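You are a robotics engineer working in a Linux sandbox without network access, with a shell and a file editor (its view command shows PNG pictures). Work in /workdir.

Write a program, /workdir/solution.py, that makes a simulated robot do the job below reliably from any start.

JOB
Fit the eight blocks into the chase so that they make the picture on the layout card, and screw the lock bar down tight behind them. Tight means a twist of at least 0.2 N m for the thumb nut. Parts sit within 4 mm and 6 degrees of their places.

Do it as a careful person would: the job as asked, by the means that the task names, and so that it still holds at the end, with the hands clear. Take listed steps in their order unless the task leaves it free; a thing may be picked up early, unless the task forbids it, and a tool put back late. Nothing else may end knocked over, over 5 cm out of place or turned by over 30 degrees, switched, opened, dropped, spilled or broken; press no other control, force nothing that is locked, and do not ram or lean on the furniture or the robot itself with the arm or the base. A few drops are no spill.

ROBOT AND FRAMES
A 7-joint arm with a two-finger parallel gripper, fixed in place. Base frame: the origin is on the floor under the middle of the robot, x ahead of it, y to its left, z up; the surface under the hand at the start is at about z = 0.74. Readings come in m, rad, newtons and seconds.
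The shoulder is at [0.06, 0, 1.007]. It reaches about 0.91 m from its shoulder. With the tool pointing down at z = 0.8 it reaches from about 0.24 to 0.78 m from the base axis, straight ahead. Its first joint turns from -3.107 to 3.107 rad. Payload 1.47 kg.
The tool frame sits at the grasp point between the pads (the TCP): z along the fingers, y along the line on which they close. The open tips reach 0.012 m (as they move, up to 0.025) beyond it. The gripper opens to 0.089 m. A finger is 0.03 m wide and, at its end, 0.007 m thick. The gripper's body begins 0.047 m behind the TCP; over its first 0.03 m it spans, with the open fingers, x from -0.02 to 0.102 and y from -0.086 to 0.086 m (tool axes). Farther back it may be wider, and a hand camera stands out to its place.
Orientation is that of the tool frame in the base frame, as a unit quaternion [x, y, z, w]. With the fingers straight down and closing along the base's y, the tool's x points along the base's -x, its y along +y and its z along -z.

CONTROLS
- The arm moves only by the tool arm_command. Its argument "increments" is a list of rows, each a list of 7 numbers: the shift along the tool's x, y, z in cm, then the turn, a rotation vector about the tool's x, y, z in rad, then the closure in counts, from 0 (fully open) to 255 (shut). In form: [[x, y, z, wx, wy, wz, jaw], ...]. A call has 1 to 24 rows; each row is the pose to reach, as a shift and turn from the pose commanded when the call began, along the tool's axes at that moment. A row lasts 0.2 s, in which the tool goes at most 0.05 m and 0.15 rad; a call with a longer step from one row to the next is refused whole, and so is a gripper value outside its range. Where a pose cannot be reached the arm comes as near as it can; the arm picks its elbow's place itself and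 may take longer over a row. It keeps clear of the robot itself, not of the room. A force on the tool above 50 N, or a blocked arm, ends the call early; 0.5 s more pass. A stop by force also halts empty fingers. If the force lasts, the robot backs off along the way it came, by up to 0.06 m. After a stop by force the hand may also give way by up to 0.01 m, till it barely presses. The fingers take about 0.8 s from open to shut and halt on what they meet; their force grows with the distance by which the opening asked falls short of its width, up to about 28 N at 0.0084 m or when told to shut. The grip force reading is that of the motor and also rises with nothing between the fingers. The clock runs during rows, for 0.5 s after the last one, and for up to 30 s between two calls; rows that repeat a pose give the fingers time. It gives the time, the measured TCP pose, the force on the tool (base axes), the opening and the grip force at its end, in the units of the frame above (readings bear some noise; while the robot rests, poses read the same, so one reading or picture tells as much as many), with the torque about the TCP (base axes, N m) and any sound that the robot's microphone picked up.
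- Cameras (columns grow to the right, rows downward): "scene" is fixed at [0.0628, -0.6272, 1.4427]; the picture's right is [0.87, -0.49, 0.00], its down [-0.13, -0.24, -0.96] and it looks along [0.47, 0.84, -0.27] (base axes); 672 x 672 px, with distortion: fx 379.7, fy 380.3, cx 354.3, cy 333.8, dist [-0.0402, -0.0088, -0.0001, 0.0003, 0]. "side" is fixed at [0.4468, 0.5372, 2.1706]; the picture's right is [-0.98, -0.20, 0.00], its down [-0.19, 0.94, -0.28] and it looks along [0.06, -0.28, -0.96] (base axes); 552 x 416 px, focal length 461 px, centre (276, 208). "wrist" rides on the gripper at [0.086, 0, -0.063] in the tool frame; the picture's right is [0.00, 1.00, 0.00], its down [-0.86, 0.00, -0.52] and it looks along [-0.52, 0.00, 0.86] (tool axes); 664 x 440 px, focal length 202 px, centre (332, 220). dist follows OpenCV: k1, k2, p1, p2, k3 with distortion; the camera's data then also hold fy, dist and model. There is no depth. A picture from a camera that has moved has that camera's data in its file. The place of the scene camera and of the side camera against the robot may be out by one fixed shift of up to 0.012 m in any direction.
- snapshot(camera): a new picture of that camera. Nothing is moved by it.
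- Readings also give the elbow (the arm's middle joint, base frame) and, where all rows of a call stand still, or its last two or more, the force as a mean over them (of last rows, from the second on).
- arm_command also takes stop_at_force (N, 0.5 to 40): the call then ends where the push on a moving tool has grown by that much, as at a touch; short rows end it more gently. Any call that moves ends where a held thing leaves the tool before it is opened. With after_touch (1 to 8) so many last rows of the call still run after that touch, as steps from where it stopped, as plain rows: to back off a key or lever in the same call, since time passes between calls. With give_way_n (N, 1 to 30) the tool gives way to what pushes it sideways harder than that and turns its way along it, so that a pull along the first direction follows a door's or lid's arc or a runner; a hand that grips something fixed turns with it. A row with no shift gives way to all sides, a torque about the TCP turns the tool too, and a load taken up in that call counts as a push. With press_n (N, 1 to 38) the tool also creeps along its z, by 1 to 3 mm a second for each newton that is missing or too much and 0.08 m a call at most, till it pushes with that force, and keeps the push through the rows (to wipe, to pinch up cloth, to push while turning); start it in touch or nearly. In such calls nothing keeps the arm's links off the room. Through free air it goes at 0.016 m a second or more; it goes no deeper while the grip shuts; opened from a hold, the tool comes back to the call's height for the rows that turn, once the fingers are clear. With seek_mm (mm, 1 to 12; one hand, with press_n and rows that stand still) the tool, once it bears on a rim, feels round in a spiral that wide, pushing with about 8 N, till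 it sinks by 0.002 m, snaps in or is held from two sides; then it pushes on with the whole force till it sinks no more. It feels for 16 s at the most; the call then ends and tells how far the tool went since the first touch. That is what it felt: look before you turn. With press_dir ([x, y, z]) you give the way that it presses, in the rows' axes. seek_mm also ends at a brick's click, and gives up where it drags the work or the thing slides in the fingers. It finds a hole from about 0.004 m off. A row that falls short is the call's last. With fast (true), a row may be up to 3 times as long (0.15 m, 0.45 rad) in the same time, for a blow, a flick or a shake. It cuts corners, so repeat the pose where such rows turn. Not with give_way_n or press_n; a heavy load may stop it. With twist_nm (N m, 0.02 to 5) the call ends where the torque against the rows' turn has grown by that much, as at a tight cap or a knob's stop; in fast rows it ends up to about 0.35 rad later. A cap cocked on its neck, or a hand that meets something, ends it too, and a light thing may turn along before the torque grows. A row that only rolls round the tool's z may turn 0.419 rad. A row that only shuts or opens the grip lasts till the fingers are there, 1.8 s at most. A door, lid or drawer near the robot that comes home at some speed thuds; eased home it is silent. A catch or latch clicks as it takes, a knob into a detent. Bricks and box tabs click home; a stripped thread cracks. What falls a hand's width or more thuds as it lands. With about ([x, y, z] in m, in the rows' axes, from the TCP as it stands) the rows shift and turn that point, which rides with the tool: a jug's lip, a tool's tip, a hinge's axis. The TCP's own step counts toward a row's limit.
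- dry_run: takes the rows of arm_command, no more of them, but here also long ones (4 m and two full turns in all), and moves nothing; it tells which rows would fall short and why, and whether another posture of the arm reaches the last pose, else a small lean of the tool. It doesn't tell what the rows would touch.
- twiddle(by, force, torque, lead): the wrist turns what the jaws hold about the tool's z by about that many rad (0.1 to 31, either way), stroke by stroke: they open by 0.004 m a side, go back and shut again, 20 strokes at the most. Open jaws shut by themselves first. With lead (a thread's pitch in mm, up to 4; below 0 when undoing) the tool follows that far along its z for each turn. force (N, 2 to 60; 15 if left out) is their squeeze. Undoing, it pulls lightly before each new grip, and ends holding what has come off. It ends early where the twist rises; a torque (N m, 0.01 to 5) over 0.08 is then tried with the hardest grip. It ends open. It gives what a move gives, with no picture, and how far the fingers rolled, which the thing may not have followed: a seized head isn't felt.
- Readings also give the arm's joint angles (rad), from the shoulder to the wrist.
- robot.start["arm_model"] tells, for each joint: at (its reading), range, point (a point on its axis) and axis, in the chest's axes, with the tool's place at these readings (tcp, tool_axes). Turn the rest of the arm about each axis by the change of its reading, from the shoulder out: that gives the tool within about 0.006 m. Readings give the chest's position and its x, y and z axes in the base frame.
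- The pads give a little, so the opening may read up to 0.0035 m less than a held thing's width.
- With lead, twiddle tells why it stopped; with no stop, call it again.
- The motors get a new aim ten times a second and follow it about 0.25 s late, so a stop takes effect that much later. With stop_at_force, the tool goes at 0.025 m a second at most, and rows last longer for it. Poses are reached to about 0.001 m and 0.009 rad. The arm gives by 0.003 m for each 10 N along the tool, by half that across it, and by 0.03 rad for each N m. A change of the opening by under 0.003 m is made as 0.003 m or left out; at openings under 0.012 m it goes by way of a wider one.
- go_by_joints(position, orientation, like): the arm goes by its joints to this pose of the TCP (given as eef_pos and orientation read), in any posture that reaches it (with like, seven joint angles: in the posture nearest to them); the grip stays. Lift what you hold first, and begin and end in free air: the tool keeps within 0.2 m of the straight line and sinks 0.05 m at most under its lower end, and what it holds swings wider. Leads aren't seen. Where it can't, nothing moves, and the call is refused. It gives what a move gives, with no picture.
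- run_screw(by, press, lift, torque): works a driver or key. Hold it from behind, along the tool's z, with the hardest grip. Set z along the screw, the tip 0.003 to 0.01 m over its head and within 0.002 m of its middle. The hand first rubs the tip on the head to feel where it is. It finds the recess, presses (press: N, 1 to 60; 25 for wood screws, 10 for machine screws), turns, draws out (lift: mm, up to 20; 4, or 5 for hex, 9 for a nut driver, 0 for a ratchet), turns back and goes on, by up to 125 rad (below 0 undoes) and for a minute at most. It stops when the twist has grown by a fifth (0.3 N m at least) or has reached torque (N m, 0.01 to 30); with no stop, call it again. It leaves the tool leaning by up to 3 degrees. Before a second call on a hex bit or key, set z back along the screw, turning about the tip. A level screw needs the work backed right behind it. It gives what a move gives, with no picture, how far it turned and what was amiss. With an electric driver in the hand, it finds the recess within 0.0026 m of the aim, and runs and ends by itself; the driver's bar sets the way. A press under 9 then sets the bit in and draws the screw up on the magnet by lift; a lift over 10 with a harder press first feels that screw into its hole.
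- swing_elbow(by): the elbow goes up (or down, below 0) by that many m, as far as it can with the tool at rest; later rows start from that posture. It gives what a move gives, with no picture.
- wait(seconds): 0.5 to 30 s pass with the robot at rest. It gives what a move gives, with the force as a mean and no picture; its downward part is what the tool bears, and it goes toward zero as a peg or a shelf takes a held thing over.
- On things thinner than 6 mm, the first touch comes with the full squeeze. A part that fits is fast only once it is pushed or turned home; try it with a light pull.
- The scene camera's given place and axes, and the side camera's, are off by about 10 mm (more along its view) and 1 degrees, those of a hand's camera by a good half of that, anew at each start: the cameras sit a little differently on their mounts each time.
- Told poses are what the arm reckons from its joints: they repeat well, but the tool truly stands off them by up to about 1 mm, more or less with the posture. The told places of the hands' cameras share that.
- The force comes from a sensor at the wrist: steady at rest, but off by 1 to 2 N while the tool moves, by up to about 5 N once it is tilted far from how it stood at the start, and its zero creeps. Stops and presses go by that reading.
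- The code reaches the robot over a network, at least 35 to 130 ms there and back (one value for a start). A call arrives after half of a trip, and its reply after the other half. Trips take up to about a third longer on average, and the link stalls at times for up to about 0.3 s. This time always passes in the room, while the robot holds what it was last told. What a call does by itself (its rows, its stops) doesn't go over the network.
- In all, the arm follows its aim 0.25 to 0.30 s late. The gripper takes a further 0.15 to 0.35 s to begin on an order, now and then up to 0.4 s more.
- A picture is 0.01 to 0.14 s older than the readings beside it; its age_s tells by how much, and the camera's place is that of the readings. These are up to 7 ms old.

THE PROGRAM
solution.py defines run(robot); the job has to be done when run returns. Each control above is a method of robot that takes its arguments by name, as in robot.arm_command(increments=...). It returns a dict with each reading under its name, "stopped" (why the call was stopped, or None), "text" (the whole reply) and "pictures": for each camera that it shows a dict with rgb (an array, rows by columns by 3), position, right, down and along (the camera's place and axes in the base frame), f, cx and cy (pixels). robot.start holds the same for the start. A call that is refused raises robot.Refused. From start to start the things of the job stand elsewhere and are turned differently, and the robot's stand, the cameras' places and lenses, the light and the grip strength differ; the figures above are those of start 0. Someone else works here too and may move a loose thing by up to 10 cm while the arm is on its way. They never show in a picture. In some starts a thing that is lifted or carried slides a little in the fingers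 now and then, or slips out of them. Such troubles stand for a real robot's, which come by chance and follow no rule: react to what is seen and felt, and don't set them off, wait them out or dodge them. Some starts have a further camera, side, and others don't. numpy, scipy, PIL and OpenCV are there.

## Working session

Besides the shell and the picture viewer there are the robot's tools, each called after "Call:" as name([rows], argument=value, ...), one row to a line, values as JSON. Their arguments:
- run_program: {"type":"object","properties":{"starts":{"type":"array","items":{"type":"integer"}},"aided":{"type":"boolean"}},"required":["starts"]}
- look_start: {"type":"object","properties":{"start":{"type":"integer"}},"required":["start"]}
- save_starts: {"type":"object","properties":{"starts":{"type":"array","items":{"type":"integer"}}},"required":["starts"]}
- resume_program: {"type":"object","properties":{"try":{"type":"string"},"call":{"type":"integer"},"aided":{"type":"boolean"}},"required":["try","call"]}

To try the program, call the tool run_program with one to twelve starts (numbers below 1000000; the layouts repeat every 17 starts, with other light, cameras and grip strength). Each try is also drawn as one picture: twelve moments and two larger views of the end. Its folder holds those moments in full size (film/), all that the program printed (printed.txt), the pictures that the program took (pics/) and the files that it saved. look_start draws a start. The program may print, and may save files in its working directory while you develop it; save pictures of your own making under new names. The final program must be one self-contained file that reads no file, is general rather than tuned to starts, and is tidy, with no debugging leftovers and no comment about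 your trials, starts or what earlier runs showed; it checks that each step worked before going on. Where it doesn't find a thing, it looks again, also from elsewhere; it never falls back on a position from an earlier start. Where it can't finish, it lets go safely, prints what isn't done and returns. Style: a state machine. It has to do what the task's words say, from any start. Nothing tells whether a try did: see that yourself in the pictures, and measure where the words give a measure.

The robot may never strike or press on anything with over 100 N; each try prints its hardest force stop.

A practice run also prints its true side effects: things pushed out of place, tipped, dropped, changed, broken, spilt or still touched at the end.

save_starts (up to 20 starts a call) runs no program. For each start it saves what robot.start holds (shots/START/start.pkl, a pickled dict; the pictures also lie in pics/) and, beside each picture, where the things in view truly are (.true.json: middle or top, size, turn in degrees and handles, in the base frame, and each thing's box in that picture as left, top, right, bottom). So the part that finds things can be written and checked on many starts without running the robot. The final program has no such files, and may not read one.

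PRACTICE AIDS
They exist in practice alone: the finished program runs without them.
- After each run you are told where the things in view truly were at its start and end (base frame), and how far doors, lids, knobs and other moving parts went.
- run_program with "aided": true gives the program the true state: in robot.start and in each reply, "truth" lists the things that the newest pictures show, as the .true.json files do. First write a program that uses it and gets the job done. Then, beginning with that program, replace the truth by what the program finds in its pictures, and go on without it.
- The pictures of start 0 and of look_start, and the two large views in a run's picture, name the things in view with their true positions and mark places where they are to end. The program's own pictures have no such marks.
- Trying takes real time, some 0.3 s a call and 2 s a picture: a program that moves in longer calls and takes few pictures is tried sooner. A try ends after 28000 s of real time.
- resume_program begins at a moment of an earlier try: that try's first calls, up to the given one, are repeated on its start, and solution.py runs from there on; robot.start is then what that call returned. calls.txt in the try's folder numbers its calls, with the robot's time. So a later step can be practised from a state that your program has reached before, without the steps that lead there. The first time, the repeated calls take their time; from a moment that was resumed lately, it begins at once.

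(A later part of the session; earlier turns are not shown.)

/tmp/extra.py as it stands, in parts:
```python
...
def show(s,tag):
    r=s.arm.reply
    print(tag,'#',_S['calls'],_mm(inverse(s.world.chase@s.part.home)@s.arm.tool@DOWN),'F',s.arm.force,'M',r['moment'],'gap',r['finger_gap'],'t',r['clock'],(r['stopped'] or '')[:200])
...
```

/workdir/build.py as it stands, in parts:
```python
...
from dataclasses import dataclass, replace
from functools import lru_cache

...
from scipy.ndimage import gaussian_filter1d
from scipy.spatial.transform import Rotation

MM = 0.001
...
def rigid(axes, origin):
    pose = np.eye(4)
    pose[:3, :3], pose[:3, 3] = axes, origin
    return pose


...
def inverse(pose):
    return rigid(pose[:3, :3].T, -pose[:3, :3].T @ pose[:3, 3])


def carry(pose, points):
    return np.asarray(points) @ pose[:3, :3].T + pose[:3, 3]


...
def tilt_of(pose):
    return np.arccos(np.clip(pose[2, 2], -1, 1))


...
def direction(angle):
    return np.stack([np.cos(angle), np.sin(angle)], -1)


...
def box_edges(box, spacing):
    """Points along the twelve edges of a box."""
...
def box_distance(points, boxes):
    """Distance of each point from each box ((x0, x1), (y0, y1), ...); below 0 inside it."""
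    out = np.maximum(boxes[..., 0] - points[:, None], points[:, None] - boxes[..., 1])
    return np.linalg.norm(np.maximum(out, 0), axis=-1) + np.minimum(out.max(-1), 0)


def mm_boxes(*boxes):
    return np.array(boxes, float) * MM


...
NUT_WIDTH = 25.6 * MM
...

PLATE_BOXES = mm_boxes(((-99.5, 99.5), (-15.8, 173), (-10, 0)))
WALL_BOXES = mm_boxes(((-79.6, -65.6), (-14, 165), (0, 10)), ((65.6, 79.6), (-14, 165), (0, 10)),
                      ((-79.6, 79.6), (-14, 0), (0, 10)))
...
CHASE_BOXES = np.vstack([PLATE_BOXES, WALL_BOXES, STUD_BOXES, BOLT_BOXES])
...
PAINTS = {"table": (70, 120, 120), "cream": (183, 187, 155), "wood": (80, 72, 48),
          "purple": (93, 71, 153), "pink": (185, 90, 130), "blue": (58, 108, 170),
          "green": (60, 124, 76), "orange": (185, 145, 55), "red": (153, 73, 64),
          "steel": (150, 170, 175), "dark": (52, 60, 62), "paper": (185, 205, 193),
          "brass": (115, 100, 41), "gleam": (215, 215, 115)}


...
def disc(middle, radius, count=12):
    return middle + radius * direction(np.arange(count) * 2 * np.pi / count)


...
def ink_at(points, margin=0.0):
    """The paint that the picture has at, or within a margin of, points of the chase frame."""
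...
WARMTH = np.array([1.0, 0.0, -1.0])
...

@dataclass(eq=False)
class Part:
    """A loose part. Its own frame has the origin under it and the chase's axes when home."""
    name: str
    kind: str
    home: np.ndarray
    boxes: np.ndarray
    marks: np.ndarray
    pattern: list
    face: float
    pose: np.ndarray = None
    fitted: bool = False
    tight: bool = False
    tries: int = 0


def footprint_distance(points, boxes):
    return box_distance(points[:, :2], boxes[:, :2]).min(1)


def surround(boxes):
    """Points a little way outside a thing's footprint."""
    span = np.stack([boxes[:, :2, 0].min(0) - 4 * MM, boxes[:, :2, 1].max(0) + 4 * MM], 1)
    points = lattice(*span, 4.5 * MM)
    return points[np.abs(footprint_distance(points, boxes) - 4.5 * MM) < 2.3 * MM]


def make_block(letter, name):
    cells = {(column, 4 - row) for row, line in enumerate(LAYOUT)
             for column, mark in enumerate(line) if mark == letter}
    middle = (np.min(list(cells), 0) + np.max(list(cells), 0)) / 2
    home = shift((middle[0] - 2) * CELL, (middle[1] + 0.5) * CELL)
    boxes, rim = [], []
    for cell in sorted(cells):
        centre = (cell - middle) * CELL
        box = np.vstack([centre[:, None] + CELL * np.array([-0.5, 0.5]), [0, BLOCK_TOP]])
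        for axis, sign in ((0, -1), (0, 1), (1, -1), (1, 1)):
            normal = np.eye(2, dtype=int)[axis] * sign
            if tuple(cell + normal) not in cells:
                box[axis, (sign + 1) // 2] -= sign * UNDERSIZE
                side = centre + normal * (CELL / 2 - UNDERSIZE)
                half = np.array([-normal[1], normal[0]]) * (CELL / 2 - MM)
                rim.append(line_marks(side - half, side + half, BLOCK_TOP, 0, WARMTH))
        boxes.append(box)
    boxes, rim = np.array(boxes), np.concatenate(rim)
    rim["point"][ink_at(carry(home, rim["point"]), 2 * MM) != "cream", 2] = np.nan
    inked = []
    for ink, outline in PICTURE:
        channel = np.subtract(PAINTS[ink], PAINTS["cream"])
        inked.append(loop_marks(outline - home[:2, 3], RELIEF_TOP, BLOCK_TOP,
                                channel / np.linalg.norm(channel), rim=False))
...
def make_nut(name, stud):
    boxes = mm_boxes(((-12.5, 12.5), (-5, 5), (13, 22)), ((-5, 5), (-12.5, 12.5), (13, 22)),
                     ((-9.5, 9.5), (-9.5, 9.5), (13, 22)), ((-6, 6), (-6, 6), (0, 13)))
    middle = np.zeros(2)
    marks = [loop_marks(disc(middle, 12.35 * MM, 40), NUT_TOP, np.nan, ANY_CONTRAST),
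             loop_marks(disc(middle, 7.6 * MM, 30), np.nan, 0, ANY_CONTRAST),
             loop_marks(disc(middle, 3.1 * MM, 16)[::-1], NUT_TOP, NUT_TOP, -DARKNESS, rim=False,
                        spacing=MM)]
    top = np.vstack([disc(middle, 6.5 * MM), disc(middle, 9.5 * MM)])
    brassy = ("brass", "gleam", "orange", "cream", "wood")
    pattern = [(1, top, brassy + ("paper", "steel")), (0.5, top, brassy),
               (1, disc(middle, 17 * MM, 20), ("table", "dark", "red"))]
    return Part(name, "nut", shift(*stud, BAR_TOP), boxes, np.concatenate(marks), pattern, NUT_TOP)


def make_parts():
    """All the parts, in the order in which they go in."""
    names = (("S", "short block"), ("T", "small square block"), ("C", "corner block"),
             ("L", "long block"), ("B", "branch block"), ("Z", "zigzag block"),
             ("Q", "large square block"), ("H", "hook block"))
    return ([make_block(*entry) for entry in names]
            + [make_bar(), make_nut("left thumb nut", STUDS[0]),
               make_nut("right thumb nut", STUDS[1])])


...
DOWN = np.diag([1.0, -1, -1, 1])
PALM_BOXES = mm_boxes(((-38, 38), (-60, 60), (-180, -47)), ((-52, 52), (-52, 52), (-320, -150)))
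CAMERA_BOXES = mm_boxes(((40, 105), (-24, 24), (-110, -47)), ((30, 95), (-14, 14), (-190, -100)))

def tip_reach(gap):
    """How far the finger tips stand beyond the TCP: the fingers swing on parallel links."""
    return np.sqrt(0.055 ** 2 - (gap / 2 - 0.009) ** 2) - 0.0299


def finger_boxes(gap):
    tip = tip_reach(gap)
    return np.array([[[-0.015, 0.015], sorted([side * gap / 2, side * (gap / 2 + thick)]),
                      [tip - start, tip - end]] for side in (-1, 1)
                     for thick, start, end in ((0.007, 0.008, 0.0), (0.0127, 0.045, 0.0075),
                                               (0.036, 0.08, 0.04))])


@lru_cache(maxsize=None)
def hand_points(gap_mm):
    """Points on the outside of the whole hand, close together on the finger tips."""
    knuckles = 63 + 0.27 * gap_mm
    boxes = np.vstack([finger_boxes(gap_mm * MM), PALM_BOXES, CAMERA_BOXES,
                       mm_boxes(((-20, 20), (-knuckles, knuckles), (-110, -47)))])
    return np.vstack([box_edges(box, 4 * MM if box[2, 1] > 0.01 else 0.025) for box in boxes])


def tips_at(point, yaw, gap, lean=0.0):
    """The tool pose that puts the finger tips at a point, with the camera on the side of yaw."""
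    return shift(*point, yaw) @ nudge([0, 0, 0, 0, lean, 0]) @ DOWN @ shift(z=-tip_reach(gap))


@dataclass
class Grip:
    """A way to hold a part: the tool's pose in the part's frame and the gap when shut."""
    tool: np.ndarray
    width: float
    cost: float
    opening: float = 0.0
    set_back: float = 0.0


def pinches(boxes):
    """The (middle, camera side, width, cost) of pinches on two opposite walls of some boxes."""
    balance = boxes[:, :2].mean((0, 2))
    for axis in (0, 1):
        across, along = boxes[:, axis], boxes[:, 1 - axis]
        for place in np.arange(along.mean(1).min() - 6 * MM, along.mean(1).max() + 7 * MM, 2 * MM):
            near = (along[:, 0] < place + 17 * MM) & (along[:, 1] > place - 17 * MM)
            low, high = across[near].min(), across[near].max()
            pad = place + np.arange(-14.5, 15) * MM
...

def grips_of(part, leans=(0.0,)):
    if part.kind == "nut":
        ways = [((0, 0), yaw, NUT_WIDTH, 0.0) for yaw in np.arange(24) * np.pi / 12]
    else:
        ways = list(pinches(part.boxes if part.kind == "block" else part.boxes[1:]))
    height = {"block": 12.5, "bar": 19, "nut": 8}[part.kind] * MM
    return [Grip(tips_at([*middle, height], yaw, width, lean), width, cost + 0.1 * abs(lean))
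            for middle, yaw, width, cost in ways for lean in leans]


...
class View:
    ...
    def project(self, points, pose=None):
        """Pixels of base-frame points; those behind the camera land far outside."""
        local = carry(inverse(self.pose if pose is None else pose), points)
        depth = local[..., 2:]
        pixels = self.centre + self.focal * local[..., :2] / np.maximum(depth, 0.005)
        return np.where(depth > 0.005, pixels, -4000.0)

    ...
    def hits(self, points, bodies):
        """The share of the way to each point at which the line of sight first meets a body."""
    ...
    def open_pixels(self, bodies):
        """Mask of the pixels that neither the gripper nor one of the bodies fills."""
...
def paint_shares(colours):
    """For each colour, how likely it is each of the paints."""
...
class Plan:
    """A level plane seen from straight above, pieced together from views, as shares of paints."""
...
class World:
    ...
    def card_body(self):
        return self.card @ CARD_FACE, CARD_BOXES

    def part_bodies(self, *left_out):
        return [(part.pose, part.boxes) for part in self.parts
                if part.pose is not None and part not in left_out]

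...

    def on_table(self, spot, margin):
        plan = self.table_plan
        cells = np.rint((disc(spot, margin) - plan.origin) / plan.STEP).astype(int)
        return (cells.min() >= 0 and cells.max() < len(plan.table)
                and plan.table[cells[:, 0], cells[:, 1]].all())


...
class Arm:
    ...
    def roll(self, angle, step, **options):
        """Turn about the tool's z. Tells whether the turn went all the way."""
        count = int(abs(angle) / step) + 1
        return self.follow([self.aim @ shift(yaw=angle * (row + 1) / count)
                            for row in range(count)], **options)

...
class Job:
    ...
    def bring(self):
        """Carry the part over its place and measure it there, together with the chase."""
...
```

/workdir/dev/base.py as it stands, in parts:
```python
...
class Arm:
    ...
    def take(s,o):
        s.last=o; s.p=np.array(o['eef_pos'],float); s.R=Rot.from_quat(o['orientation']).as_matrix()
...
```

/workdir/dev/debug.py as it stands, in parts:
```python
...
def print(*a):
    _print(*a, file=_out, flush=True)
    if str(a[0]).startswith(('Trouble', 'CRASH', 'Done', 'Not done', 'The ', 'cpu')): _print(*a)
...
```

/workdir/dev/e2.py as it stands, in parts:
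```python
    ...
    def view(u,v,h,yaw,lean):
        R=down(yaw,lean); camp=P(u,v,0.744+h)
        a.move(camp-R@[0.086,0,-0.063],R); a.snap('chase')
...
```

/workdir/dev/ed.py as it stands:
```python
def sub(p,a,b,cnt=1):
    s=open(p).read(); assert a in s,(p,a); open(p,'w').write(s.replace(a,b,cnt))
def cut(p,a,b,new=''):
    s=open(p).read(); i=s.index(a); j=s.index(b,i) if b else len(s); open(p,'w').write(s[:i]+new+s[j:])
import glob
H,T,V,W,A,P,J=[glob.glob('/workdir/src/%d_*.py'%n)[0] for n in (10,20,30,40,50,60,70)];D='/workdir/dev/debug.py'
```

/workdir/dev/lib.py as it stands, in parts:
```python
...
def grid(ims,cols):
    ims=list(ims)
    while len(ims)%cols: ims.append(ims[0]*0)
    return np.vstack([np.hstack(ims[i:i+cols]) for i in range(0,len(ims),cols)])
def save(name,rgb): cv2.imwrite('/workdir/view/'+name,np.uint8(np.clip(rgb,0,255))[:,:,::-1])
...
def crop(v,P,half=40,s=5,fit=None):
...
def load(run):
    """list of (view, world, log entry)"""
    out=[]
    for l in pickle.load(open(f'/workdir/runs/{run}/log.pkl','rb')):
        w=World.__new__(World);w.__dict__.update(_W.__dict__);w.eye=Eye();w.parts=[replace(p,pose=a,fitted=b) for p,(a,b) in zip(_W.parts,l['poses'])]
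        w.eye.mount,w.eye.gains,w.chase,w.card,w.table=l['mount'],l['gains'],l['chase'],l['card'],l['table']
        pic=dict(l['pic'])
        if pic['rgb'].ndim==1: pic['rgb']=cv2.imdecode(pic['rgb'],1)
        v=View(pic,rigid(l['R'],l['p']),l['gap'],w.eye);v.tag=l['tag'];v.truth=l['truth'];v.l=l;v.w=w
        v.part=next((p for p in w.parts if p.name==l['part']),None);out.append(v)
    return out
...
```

View /workdir/view/a.png

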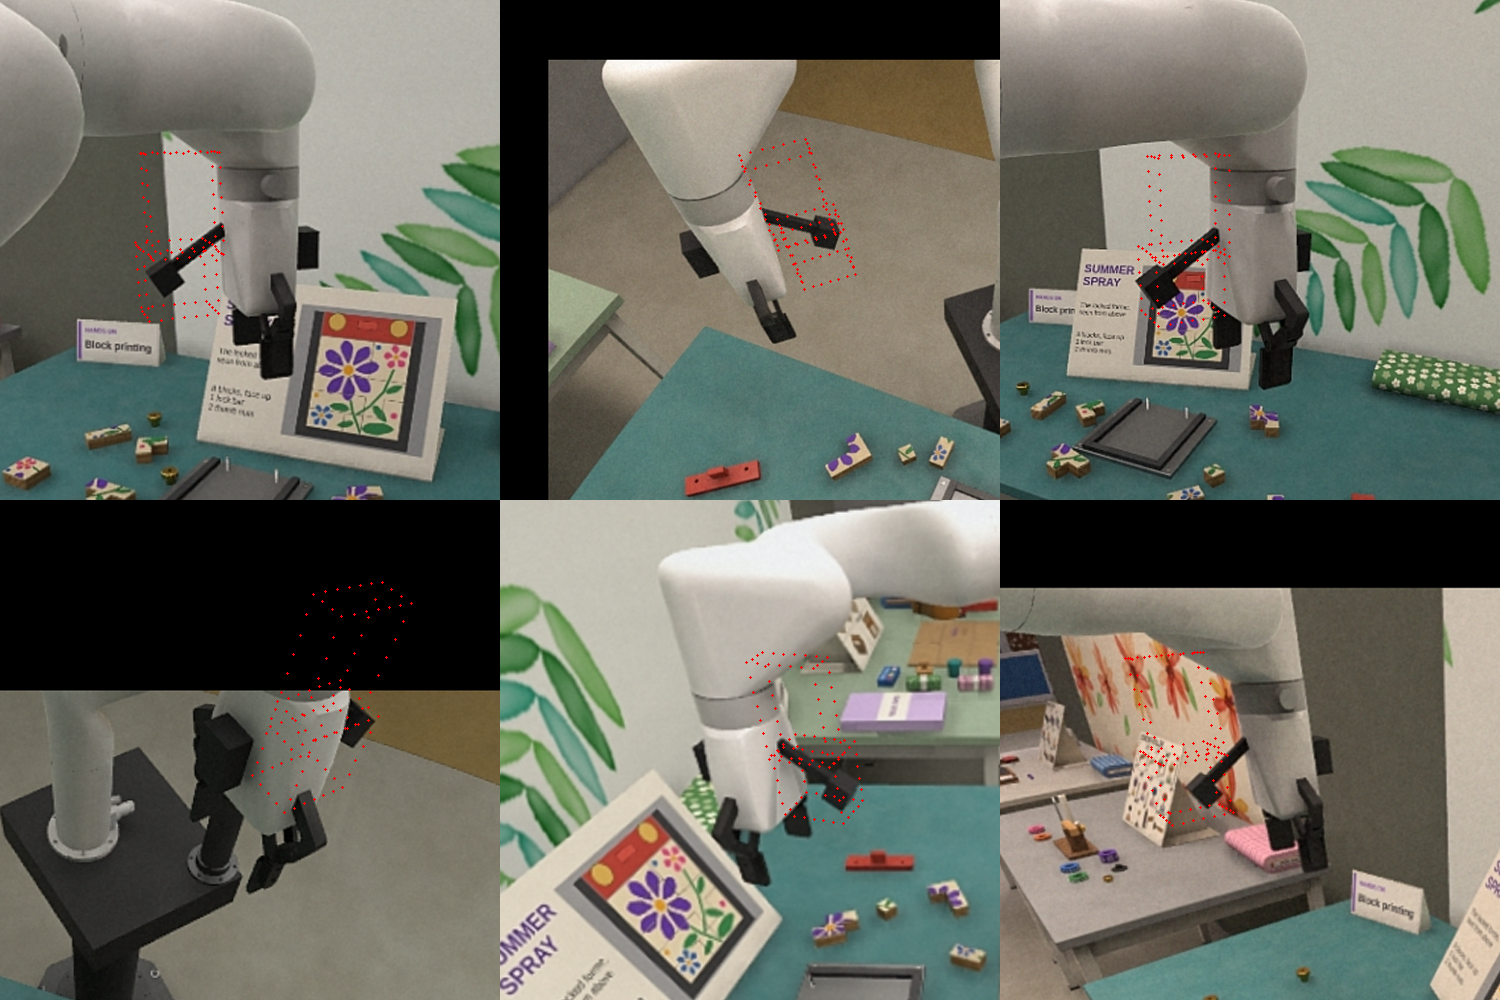

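```bash
cd /workdir && cp -r src /workdir/dev/src_v16 && cd dev && python3 - <<'E'
from ed import *
# ---- things
sub(T,'''"brass": (115, 100, 41), "gleam": (215, 215, 115)}
''','''"brass": (115, 100, 41), "gleam": (215, 215, 115), "tan": (175, 150, 100)}
BARE = ("table", "steel", "dark", "paper")
BRASSY = ("brass", "gleam", "orange", "cream", "wood", "tan")

# The kinds of surface, each with the paints that it may show.
SURFACES = {"bare": BARE, "wood": ("wood", "tan", "brass"), "cream": ("cream", "gleam"),
            "brass": ("brass", "gleam", "orange"),
            **{ink: (ink,) for ink in ("purple", "pink", "blue", "green", "orange", "red")}}
''')
sub(T,'''    brassy = ("brass", "gleam", "orange", "cream", "wood")
    pattern = [(1, top, brassy + ("paper", "steel")), (0.5, top, brassy),''','''    pattern = [(1, top, BRASSY + ("paper", "steel")), (0.5, top, BRASSY),''')
cut(T,'@dataclass(eq=False)\nclass Part','def footprint_distance','''@dataclass(eq=False)
class Part:
    """A loose part. Its own frame has the origin under it and the chase's axes when home.

    A tumbled part does not stand level on the table or in the chase. A lost part has no pose,
    but may have a trail: the spot where it is to be looked for first.
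    """
    name: str
    kind: str
    home: np.ndarray
    boxes: np.ndarray
    marks: np.ndarray
    pattern: list
    face: float
    pose: np.ndarray = None
    trail: np.ndarray = None
    tumbled: bool = False
    fitted: bool = False
    tight: bool = False
    tries: int = 0
    pushes: int = 0

    def found_at(self, pose, tumbled=False):
        self.pose, self.tumbled, self.trail = pose, tumbled, None

    def lose(self):
        if self.pose is not None:
            self.pose, self.trail = None, self.pose[:2, 3]
        self.fitted = self.tumbled = False

    def lowest(self, pose):
        return carry(pose, body_points(self.boxes, 1))[:, 2].min()


def body_points(boxes, spacing=0.013):
    return np.vstack([box_edges(box, spacing) for box in boxes])


''')
sub(T,"BLOCK_TOP, 0, WARMTH))","BLOCK_TOP, 0, WARMTH,\n                                      spacing=3 * MM))")
sub(T,'''def make_parts():''','''@lru_cache(maxsize=None)
def skin_of(part, spacing):
    """Patches that cover a part: their middles, their normals times their areas, their surfaces."""
    def cells(span):
        count = int(np.ceil((span[1] - span[0]) / spacing))
        return np.linspace(*span, 2 * count + 1)[1::2], (span[1] - span[0]) / count

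    patches = []
    if part.kind == "nut":
        for start, end in zip(NUT_PROFILE, NUT_PROFILE[1:]):
            length = np.linalg.norm(end - start)
            steps, size = cells((0, length))
            for radius, z in start + steps[:, None] * (end - start) / length:
                arcs, arc = cells((0, 2 * np.pi * radius))
                out, up = (end - start) / length * size * arc
                patches += [np.r_[radius * way, z, up * way, -out]
                            for way in direction(arcs / radius)]
    else:
        for box, axis, side in itertools.product(part.boxes, range(3), range(2)):
            (rows, height), (columns, width) = cells(box[axis - 2]), cells(box[axis - 1])
            normal = np.eye(3)[axis] * (2 * side - 1)
            points = np.roll(list(itertools.product([box[axis, side]], rows, columns)), axis, 1)
            outside = box_distance(points + 0.5 * MM * normal, part.boxes).min(1) > 0
            patches += [np.r_[point, height * width * normal] for point in points[outside]]
    points, areas = np.split(np.float32(patches), 2, 1)
    names = np.full(len(points), {"block": "wood", "bar": "red", "nut": "brass"}[part.kind], object)
    if part.kind == "block":
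        names[areas[:, 2] > 0] = ink_at(carry(part.home, points[areas[:, 2] > 0]))
    return points, areas, np.array([list(SURFACES).index(name) for name in names])


def make_parts():''')
sub(T,'''
PLATE_BOXES =''','''NUT_PROFILE = np.array([[3, 0], [7.6, 0], [7.6, 13], [12.4, 13], [12.4, 23], [3, 23]]) * MM

PLATE_BOXES =''')
cut(T,'PALM_BOXES =','def tip_reach','''PALM_BOXES = mm_boxes(((-38, 38), (-60, 60), (-180, -47)))
HAND_BOXES = np.vstack([PALM_BOXES, mm_boxes(
    ((-52, 52), (-52, 52), (-320, -150)), ((-57, -30), (-28, 28), (-128, -86)),
    ((60, 105), (-24, 24), (-100, -47)), ((30, 70), (-14, 14), (-135, -80)))])


''')
sub(T,"finger_boxes(gap_mm * MM), PALM_BOXES, CAMERA_BOXES,","finger_boxes(gap_mm * MM), HAND_BOXES,")
sub(T,'''    width: float
    cost: float
''','''    width: float
    lean: float
    cost: float
''')
cut(T,'def grips_of(',None,'''@lru_cache(maxsize=None)
def grips_of(part, leans):
    """The grips on a part in which the hand leans by given angles about its closing line."""
    if part.kind == "nut":
        offsets = np.arange(-6, 7, 2) * MM if max(leans) > 1 else [0.0]
        ways = [(offset * direction(yaw), yaw, NUT_WIDTH, abs(offset))
                for yaw in np.arange(24) * np.pi / 12 for offset in offsets]
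    else:
        ways = list(pinches(part.boxes if part.kind == "block" else part.boxes[1:]))
    height = {"block": 12.5, "bar": 19, "nut": 8}[part.kind] * MM
    skin, grips = skin_of(part, 5 * MM)[0], []
    for (middle, yaw, width, cost), lean in itertools.product(ways, leans):
        hand = np.vstack([finger_boxes(width + MM), HAND_BOXES])
        for rise in {0.0, min(15 * abs(np.sin(lean)), 3.2) * MM}:
            tool = tips_at([*middle, height + rise], yaw, width, lean)
            if box_distance(carry(inverse(tool), skin), hand).min() > 0:
                grips.append(Grip(tool, width, lean, cost + rise + 0.2 * abs(lean)))
    return tuple(grips)
''')
E
cat > /workdir/src/45_tumble.py <<'E'


# --------------------------------------------------------------------------- tumbled parts

def surface_weights():
    """How well each paint suits each surface; on a part, another part's paint counts half."""
    return np.float32([[1 if paint in paints else 0.5 * (paints != BARE and paint not in BARE)
                        for paints in SURFACES.values()] for paint in PAINTS])


class Clues:
    """How much better each surface explains each pixel of a view than the known things do."""

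    def __init__(self, view, world):
        self.view = view
        suits = paint_shares(view.raw * view.eye.gains) @ surface_weights()
        pixels = np.stack(np.meshgrid(*map(np.arange, view.size)), -1)
        camera = view.pose[:3, 3]
        rays = np.dstack([(pixels - view.centre) / view.focal, np.ones(pixels.shape[:2])])
        rays = rays @ view.pose[:3, :3].T
        self.depth = (world.table - camera[2]) / np.minimum(rays[..., 2], -0.01)
        usable = (view.open_pixels([world.card_body()])
                  * world.on_table((camera + self.depth[..., None] * rays)[..., :2]))
        known = suits[..., 0].copy()
        for part in [None] + [part for part in world.parts if part.pose is not None]:
            body = (part.pose, part.boxes) if part else (world.chase, CHASE_BOXES)
            depth = np.full(known.shape, np.inf)
            covered = view.open_pixels([body]) < usable
            depth[covered] = view.hits(camera + rays[covered], [body])
            front = depth < self.depth
            self.depth[front] = depth[front]
            if part and front.any():
                skin, _, surfaces = skin_of(part, 2 * MM)
                spots = carry(inverse(part.pose), camera + depth[front, None] * rays[front])
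                known[front] = suits[front, surfaces[cKDTree(skin).query(spots)[1]]]
        self.gains = np.float32((suits - known[..., None]) * usable[..., None])
        self.usable = usable
        self.blurred = lru_cache(maxsize=None)(
            lambda blur: cv2.GaussianBlur(self.gains, (0, 0), blur))

    def unexplained(self, points):
        """How much the view lacks at some points, and whether it shows them at all."""
        column, row = np.clip(np.rint(self.view.project(points)), 0, self.view.size - 1).T
        pixel = row.astype(int), column.astype(int)
        return self.gains.max(-1)[pixel], self.usable[pixel]

    def support(self, turns, origins, skin, blur):
        """For each of many poses of a skin: the gain in pixels that it would bring."""
        view, (points, areas, surfaces) = self.view, skin
        camera = inverse(view.pose)
        turns, origins = np.float32(camera[:3, :3] @ turns), np.float32(carry(camera, origins))
        x, y, depth = (turns @ points.T + origins[..., None]).transpose(1, 0, 2)
        scale = np.float32(view.focal) / np.maximum(depth, 0.02)
        facing = -np.einsum("mi,mij->mj", origins, turns) @ areas.T - np.sum(areas * points, 1)
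        column, row = (np.clip(way * scale + np.float32(middle + 0.5), 0, size - 1).astype(int)
                       for way, middle, size in zip((x, y), view.centre, view.size))
        pixel = row * view.size[0] + column
        size = np.maximum(facing, 0) * scale ** 3 * (depth < self.depth.take(pixel) + 3 * MM)
        gains = self.blurred(blur).take(pixel * len(SURFACES) + surfaces)
        return np.sum(size * gains, 1) / view.focal


def likely_spots(world, clues, middle, half):
    """Points in space, each with the weight of the sign that a lost part lies there."""
    line = np.arange(-half, half, 4 * MM)
    points = np.stack(np.meshgrid(middle[0] + line, middle[1] + line,
                                  world.table + np.array([12, 22, 33, 45]) * MM), -1)
    lack, shown = np.sum([one.unexplained(points.reshape(-1, 3)) for one in clues], 0)
    sign = cv2.blur((lack / (shown + 0.3)).reshape(points.shape[:3]), (5, 5))
    return points.reshape(-1, 3), sign.ravel()


class Tumble:
    """Finds how a part lies, in any pose, by trying very many against the clues of some views."""
    HALF = 0.11

    def __init__(self, world, part, clues, middle):
        self.world, self.part, self.clues, self.middle = world, part, clues, middle
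        self.chance = np.random.default_rng(part.tries)
        self.centre = skin_of(part, 5 * MM)[0].mean(0)
        line = np.arange(-self.HALF, self.HALF, MM)
        self.ground = world.heights(middle + np.stack(np.meshgrid(line, line, indexing="ij"), -1))

    def rest(self, turns, centres):
        """Raise centres till the part sinks into nothing."""
        points = (self.part.corners - self.centre) @ turns.transpose(0, 2, 1)
        cell = (points[..., :2] + centres[:, None, :2] - self.middle + self.HALF) / MM
        cell = np.clip(np.rint(cell).astype(int), 0, len(self.ground) - 1)
        least = (self.ground[cell[..., 0], cell[..., 1]] - points[..., 2]).max(1)
        return np.c_[centres[:, :2], np.maximum(centres[:, 2], least)]

    def scores(self, turns, centres, spacing, blur):
        """The gain of each pose; as things come to rest low, height counts against it."""
        skin, origins = skin_of(self.part, spacing), centres - turns @ self.centre
        gain = np.concatenate([
            sum(one.support(turns[first:first + 200], origins[first:first + 200], skin, blur)
                for one in self.clues) for first in range(0, len(turns), 200)])
        return gain * np.exp((self.world.table - centres[:, 2]) / 0.15)

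    def guesses(self, count):
        spots, sign = likely_spots(self.world, self.clues, self.middle, 0.06)
        odds = np.maximum(sign, 1e-3) ** 5
        centres = spots[self.chance.choice(len(spots), count, p=odds / odds.sum())]
        side, yaw = self.chance.uniform(-np.pi, np.pi, (2, count))
        tilt = self.chance.choice(np.radians([0, 15, 30, 45, 70, 90, 90, 125, 180]), count)
        side = np.where(tilt > 1.5, np.round(side / (np.pi / 4)) * np.pi / 4, side)
        turns = Rotation.from_euler("zxz", np.c_[side, tilt, yaw]).as_matrix()
        return turns, self.rest(turns, centres * [1, 1, 0])

    def climb(self, turns, centres, step, brood, *look):
        """Let each pose give way to the best of some poses near it."""
        count = len(turns)
        moves = self.chance.normal(0, step, (count, brood, 6))
        moves *= self.chance.random(moves.shape) < 0.5
        moves[:, 0] = 0
        moves = moves.reshape(-1, 6)
        lever = np.std(self.part.corners, 0)
        lever = np.sqrt(np.sum(lever ** 2) - lever ** 2)
        turns = turns.repeat(brood, 0) @ Rotation.from_rotvec(moves[:, 3:] / lever).as_matrix()
        centres = centres.repeat(brood, 0) + moves[:, :3]
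        centres[1::2, 2] = 0
        centres = self.rest(turns, centres)
        scores = self.scores(turns, centres, *look)
        best = np.arange(count) * brood + scores.reshape(count, brood).argmax(1)
        return turns[best], centres[best], scores[best]

    def solve(self):
        """The best pose, and the share of the part's image that it explains."""
        turns, centres = self.guesses(6000)
        scores = self.scores(turns, centres, 7 * MM, 3.0)
        for keep, step, brood, spacing, blur in ((200, 4, 6, 7, 3.0), (50, 2.5, 12, 5, 2.0),
                                                 (12, 1.3, 30, 3, 1.0), (3, 0.6, 60, 2, 0.7)):
            best = np.argsort(-scores)[:keep]
            turns, centres = turns[best], centres[best]
            for _ in range(10):
                turns, centres, scores = self.climb(turns, centres, step * MM, brood,
                                                    spacing * MM, blur)
        best = np.argmax(scores)
        area = np.linalg.norm(skin_of(self.part, 5 * MM)[1], axis=1).sum() / 4
        size = sum(area * one.view.focal ** 2 / np.sum((one.view.pose[:3, 3] - centres[best]) ** 2)
                   for one in self.clues)
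        return rigid(turns[best], centres[best] - turns[best] @ self.centre), scores[best] / size
E
python3 - <<'E'
from ed import *
sub(H,"from functools import lru_cache","from functools import cached_property, lru_cache")
sub(H,"from scipy.spatial.transform","from scipy.spatial import cKDTree\nfrom scipy.spatial.transform")
sub(T,'''    def lowest(self, pose):
        return carry(pose, body_points(self.boxes, 1))[:, 2].min()
''','''    @cached_property
    def corners(self):
        """Points along the edges of the part."""
        if self.kind == "nut":
            return np.vstack([np.c_[disc(np.zeros(2), radius, 16), np.full(16, z)]
                              for radius, z in NUT_PROFILE])
        return np.unique(body_points(self.boxes, 9 * MM), axis=0)

    def lowest(self, pose):
        return carry(pose, self.corners)[:, 2].min()
''')
cut(W,'    def on_table(',None,'''    def heights(self, spots):
        """The height of what is known to lie at some spots of the table."""
        points = np.c_[spots.reshape(-1, 2), np.full(spots[..., 0].size, self.table)]
        heights = points[:, 2].copy()
        for pose, boxes in [(self.chase, CHASE_BOXES)] + self.part_bodies():
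            x, y, _ = carry(inverse(pose), points).T
            for (left, right), (front, back), (_, top) in boxes + [MM, -MM]:
                inside = (left < x) & (x < right) & (front < y) & (y < back) & (tilt_of(pose) < 0.1)
                heights[inside] = np.maximum(heights[inside], pose[2, 3] + top + MM)
        return heights.reshape(spots.shape[:-1])

    def on_table(self, spots):
        plan = self.table_plan
        cells = np.clip((spots - plan.origin) / plan.STEP, 0, len(plan.table) - 1).astype(int)
        return plan.table[cells[..., 0], cells[..., 1]]
''')
sub('/workdir/dev/lib.py',"        pic=dict(l['pic'])","        w.table_plan=l.get('plan') or (out[-1].w.table_plan if out else None)\n        pic=dict(l['pic'])")
E
cat > t8.py <<'E'
from lib import *
def draw(v,p,pose,half=60,s=4):
    c0=carry(pose,p.corners.mean(0));im=crop(v,c0,half,s);c=np.round(v.project(c0[None])[0])
    pts=p.corners if p.kind=='nut' else np.vstack([body_points(p.boxes,.002),p.marks['point'][~p.marks['rim']]])
    for u in v.project(carry(pose,pts)): cv2.circle(im,tuple(np.int32((u-c+half)*s)),1,(255,255,255),-1)
    return im
if __name__=='__main__':
  ims=[]
  for run,name in (('016_start27','long block'),('016_start26','corner block')):
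    V=load(run)
    i=[k for k,v in enumerate(V) if v.tag=='survey'][0]-1
    w=V[i].w;p=V[i].part;p.pose=None
    for v in V: v.eye=w.eye
    w.table_plan=Plan(V[:5],w.chase[:2,3],.65,w.table)
    t=time.time();C=[Clues(v,w) for v in V[i:i+3]];print(time.time()-t)
    S,g=likely_spots(w,C[:1],V[i].tool[:2,3],.15);m=S[g.argmax()];print(m,g.max(),time.time()-t)
    pose,sh=Tumble(w,p,C,m[:2]).solve();print(carry(pose,p.corners.mean(0)),np.degrees(tilt_of(pose)),sh,time.time()-t)
    ims+=[draw(v,p,pose) for v in V[i:i+3]]+[cv2.resize(np.dstack([C[0].gains.max(-1)*255]*3),(480,480))]
  save('a.png',grid(ims,4))
E
python3 t8.py
```

```text
0.5537092685699463
[0.413 0.155 0.753] 0.76615524 0.5691061019897461
[0.42  0.175 0.754] 89.39401997788669 1.1804934007936505 1.3257646560668945
0.534498929977417
[0.413 0.469 0.752] 0.76367295 0.5494279861450195
[0.408 0.475 0.756] 14.636311961153996 0.8194674227974664 1.3223748207092285
```

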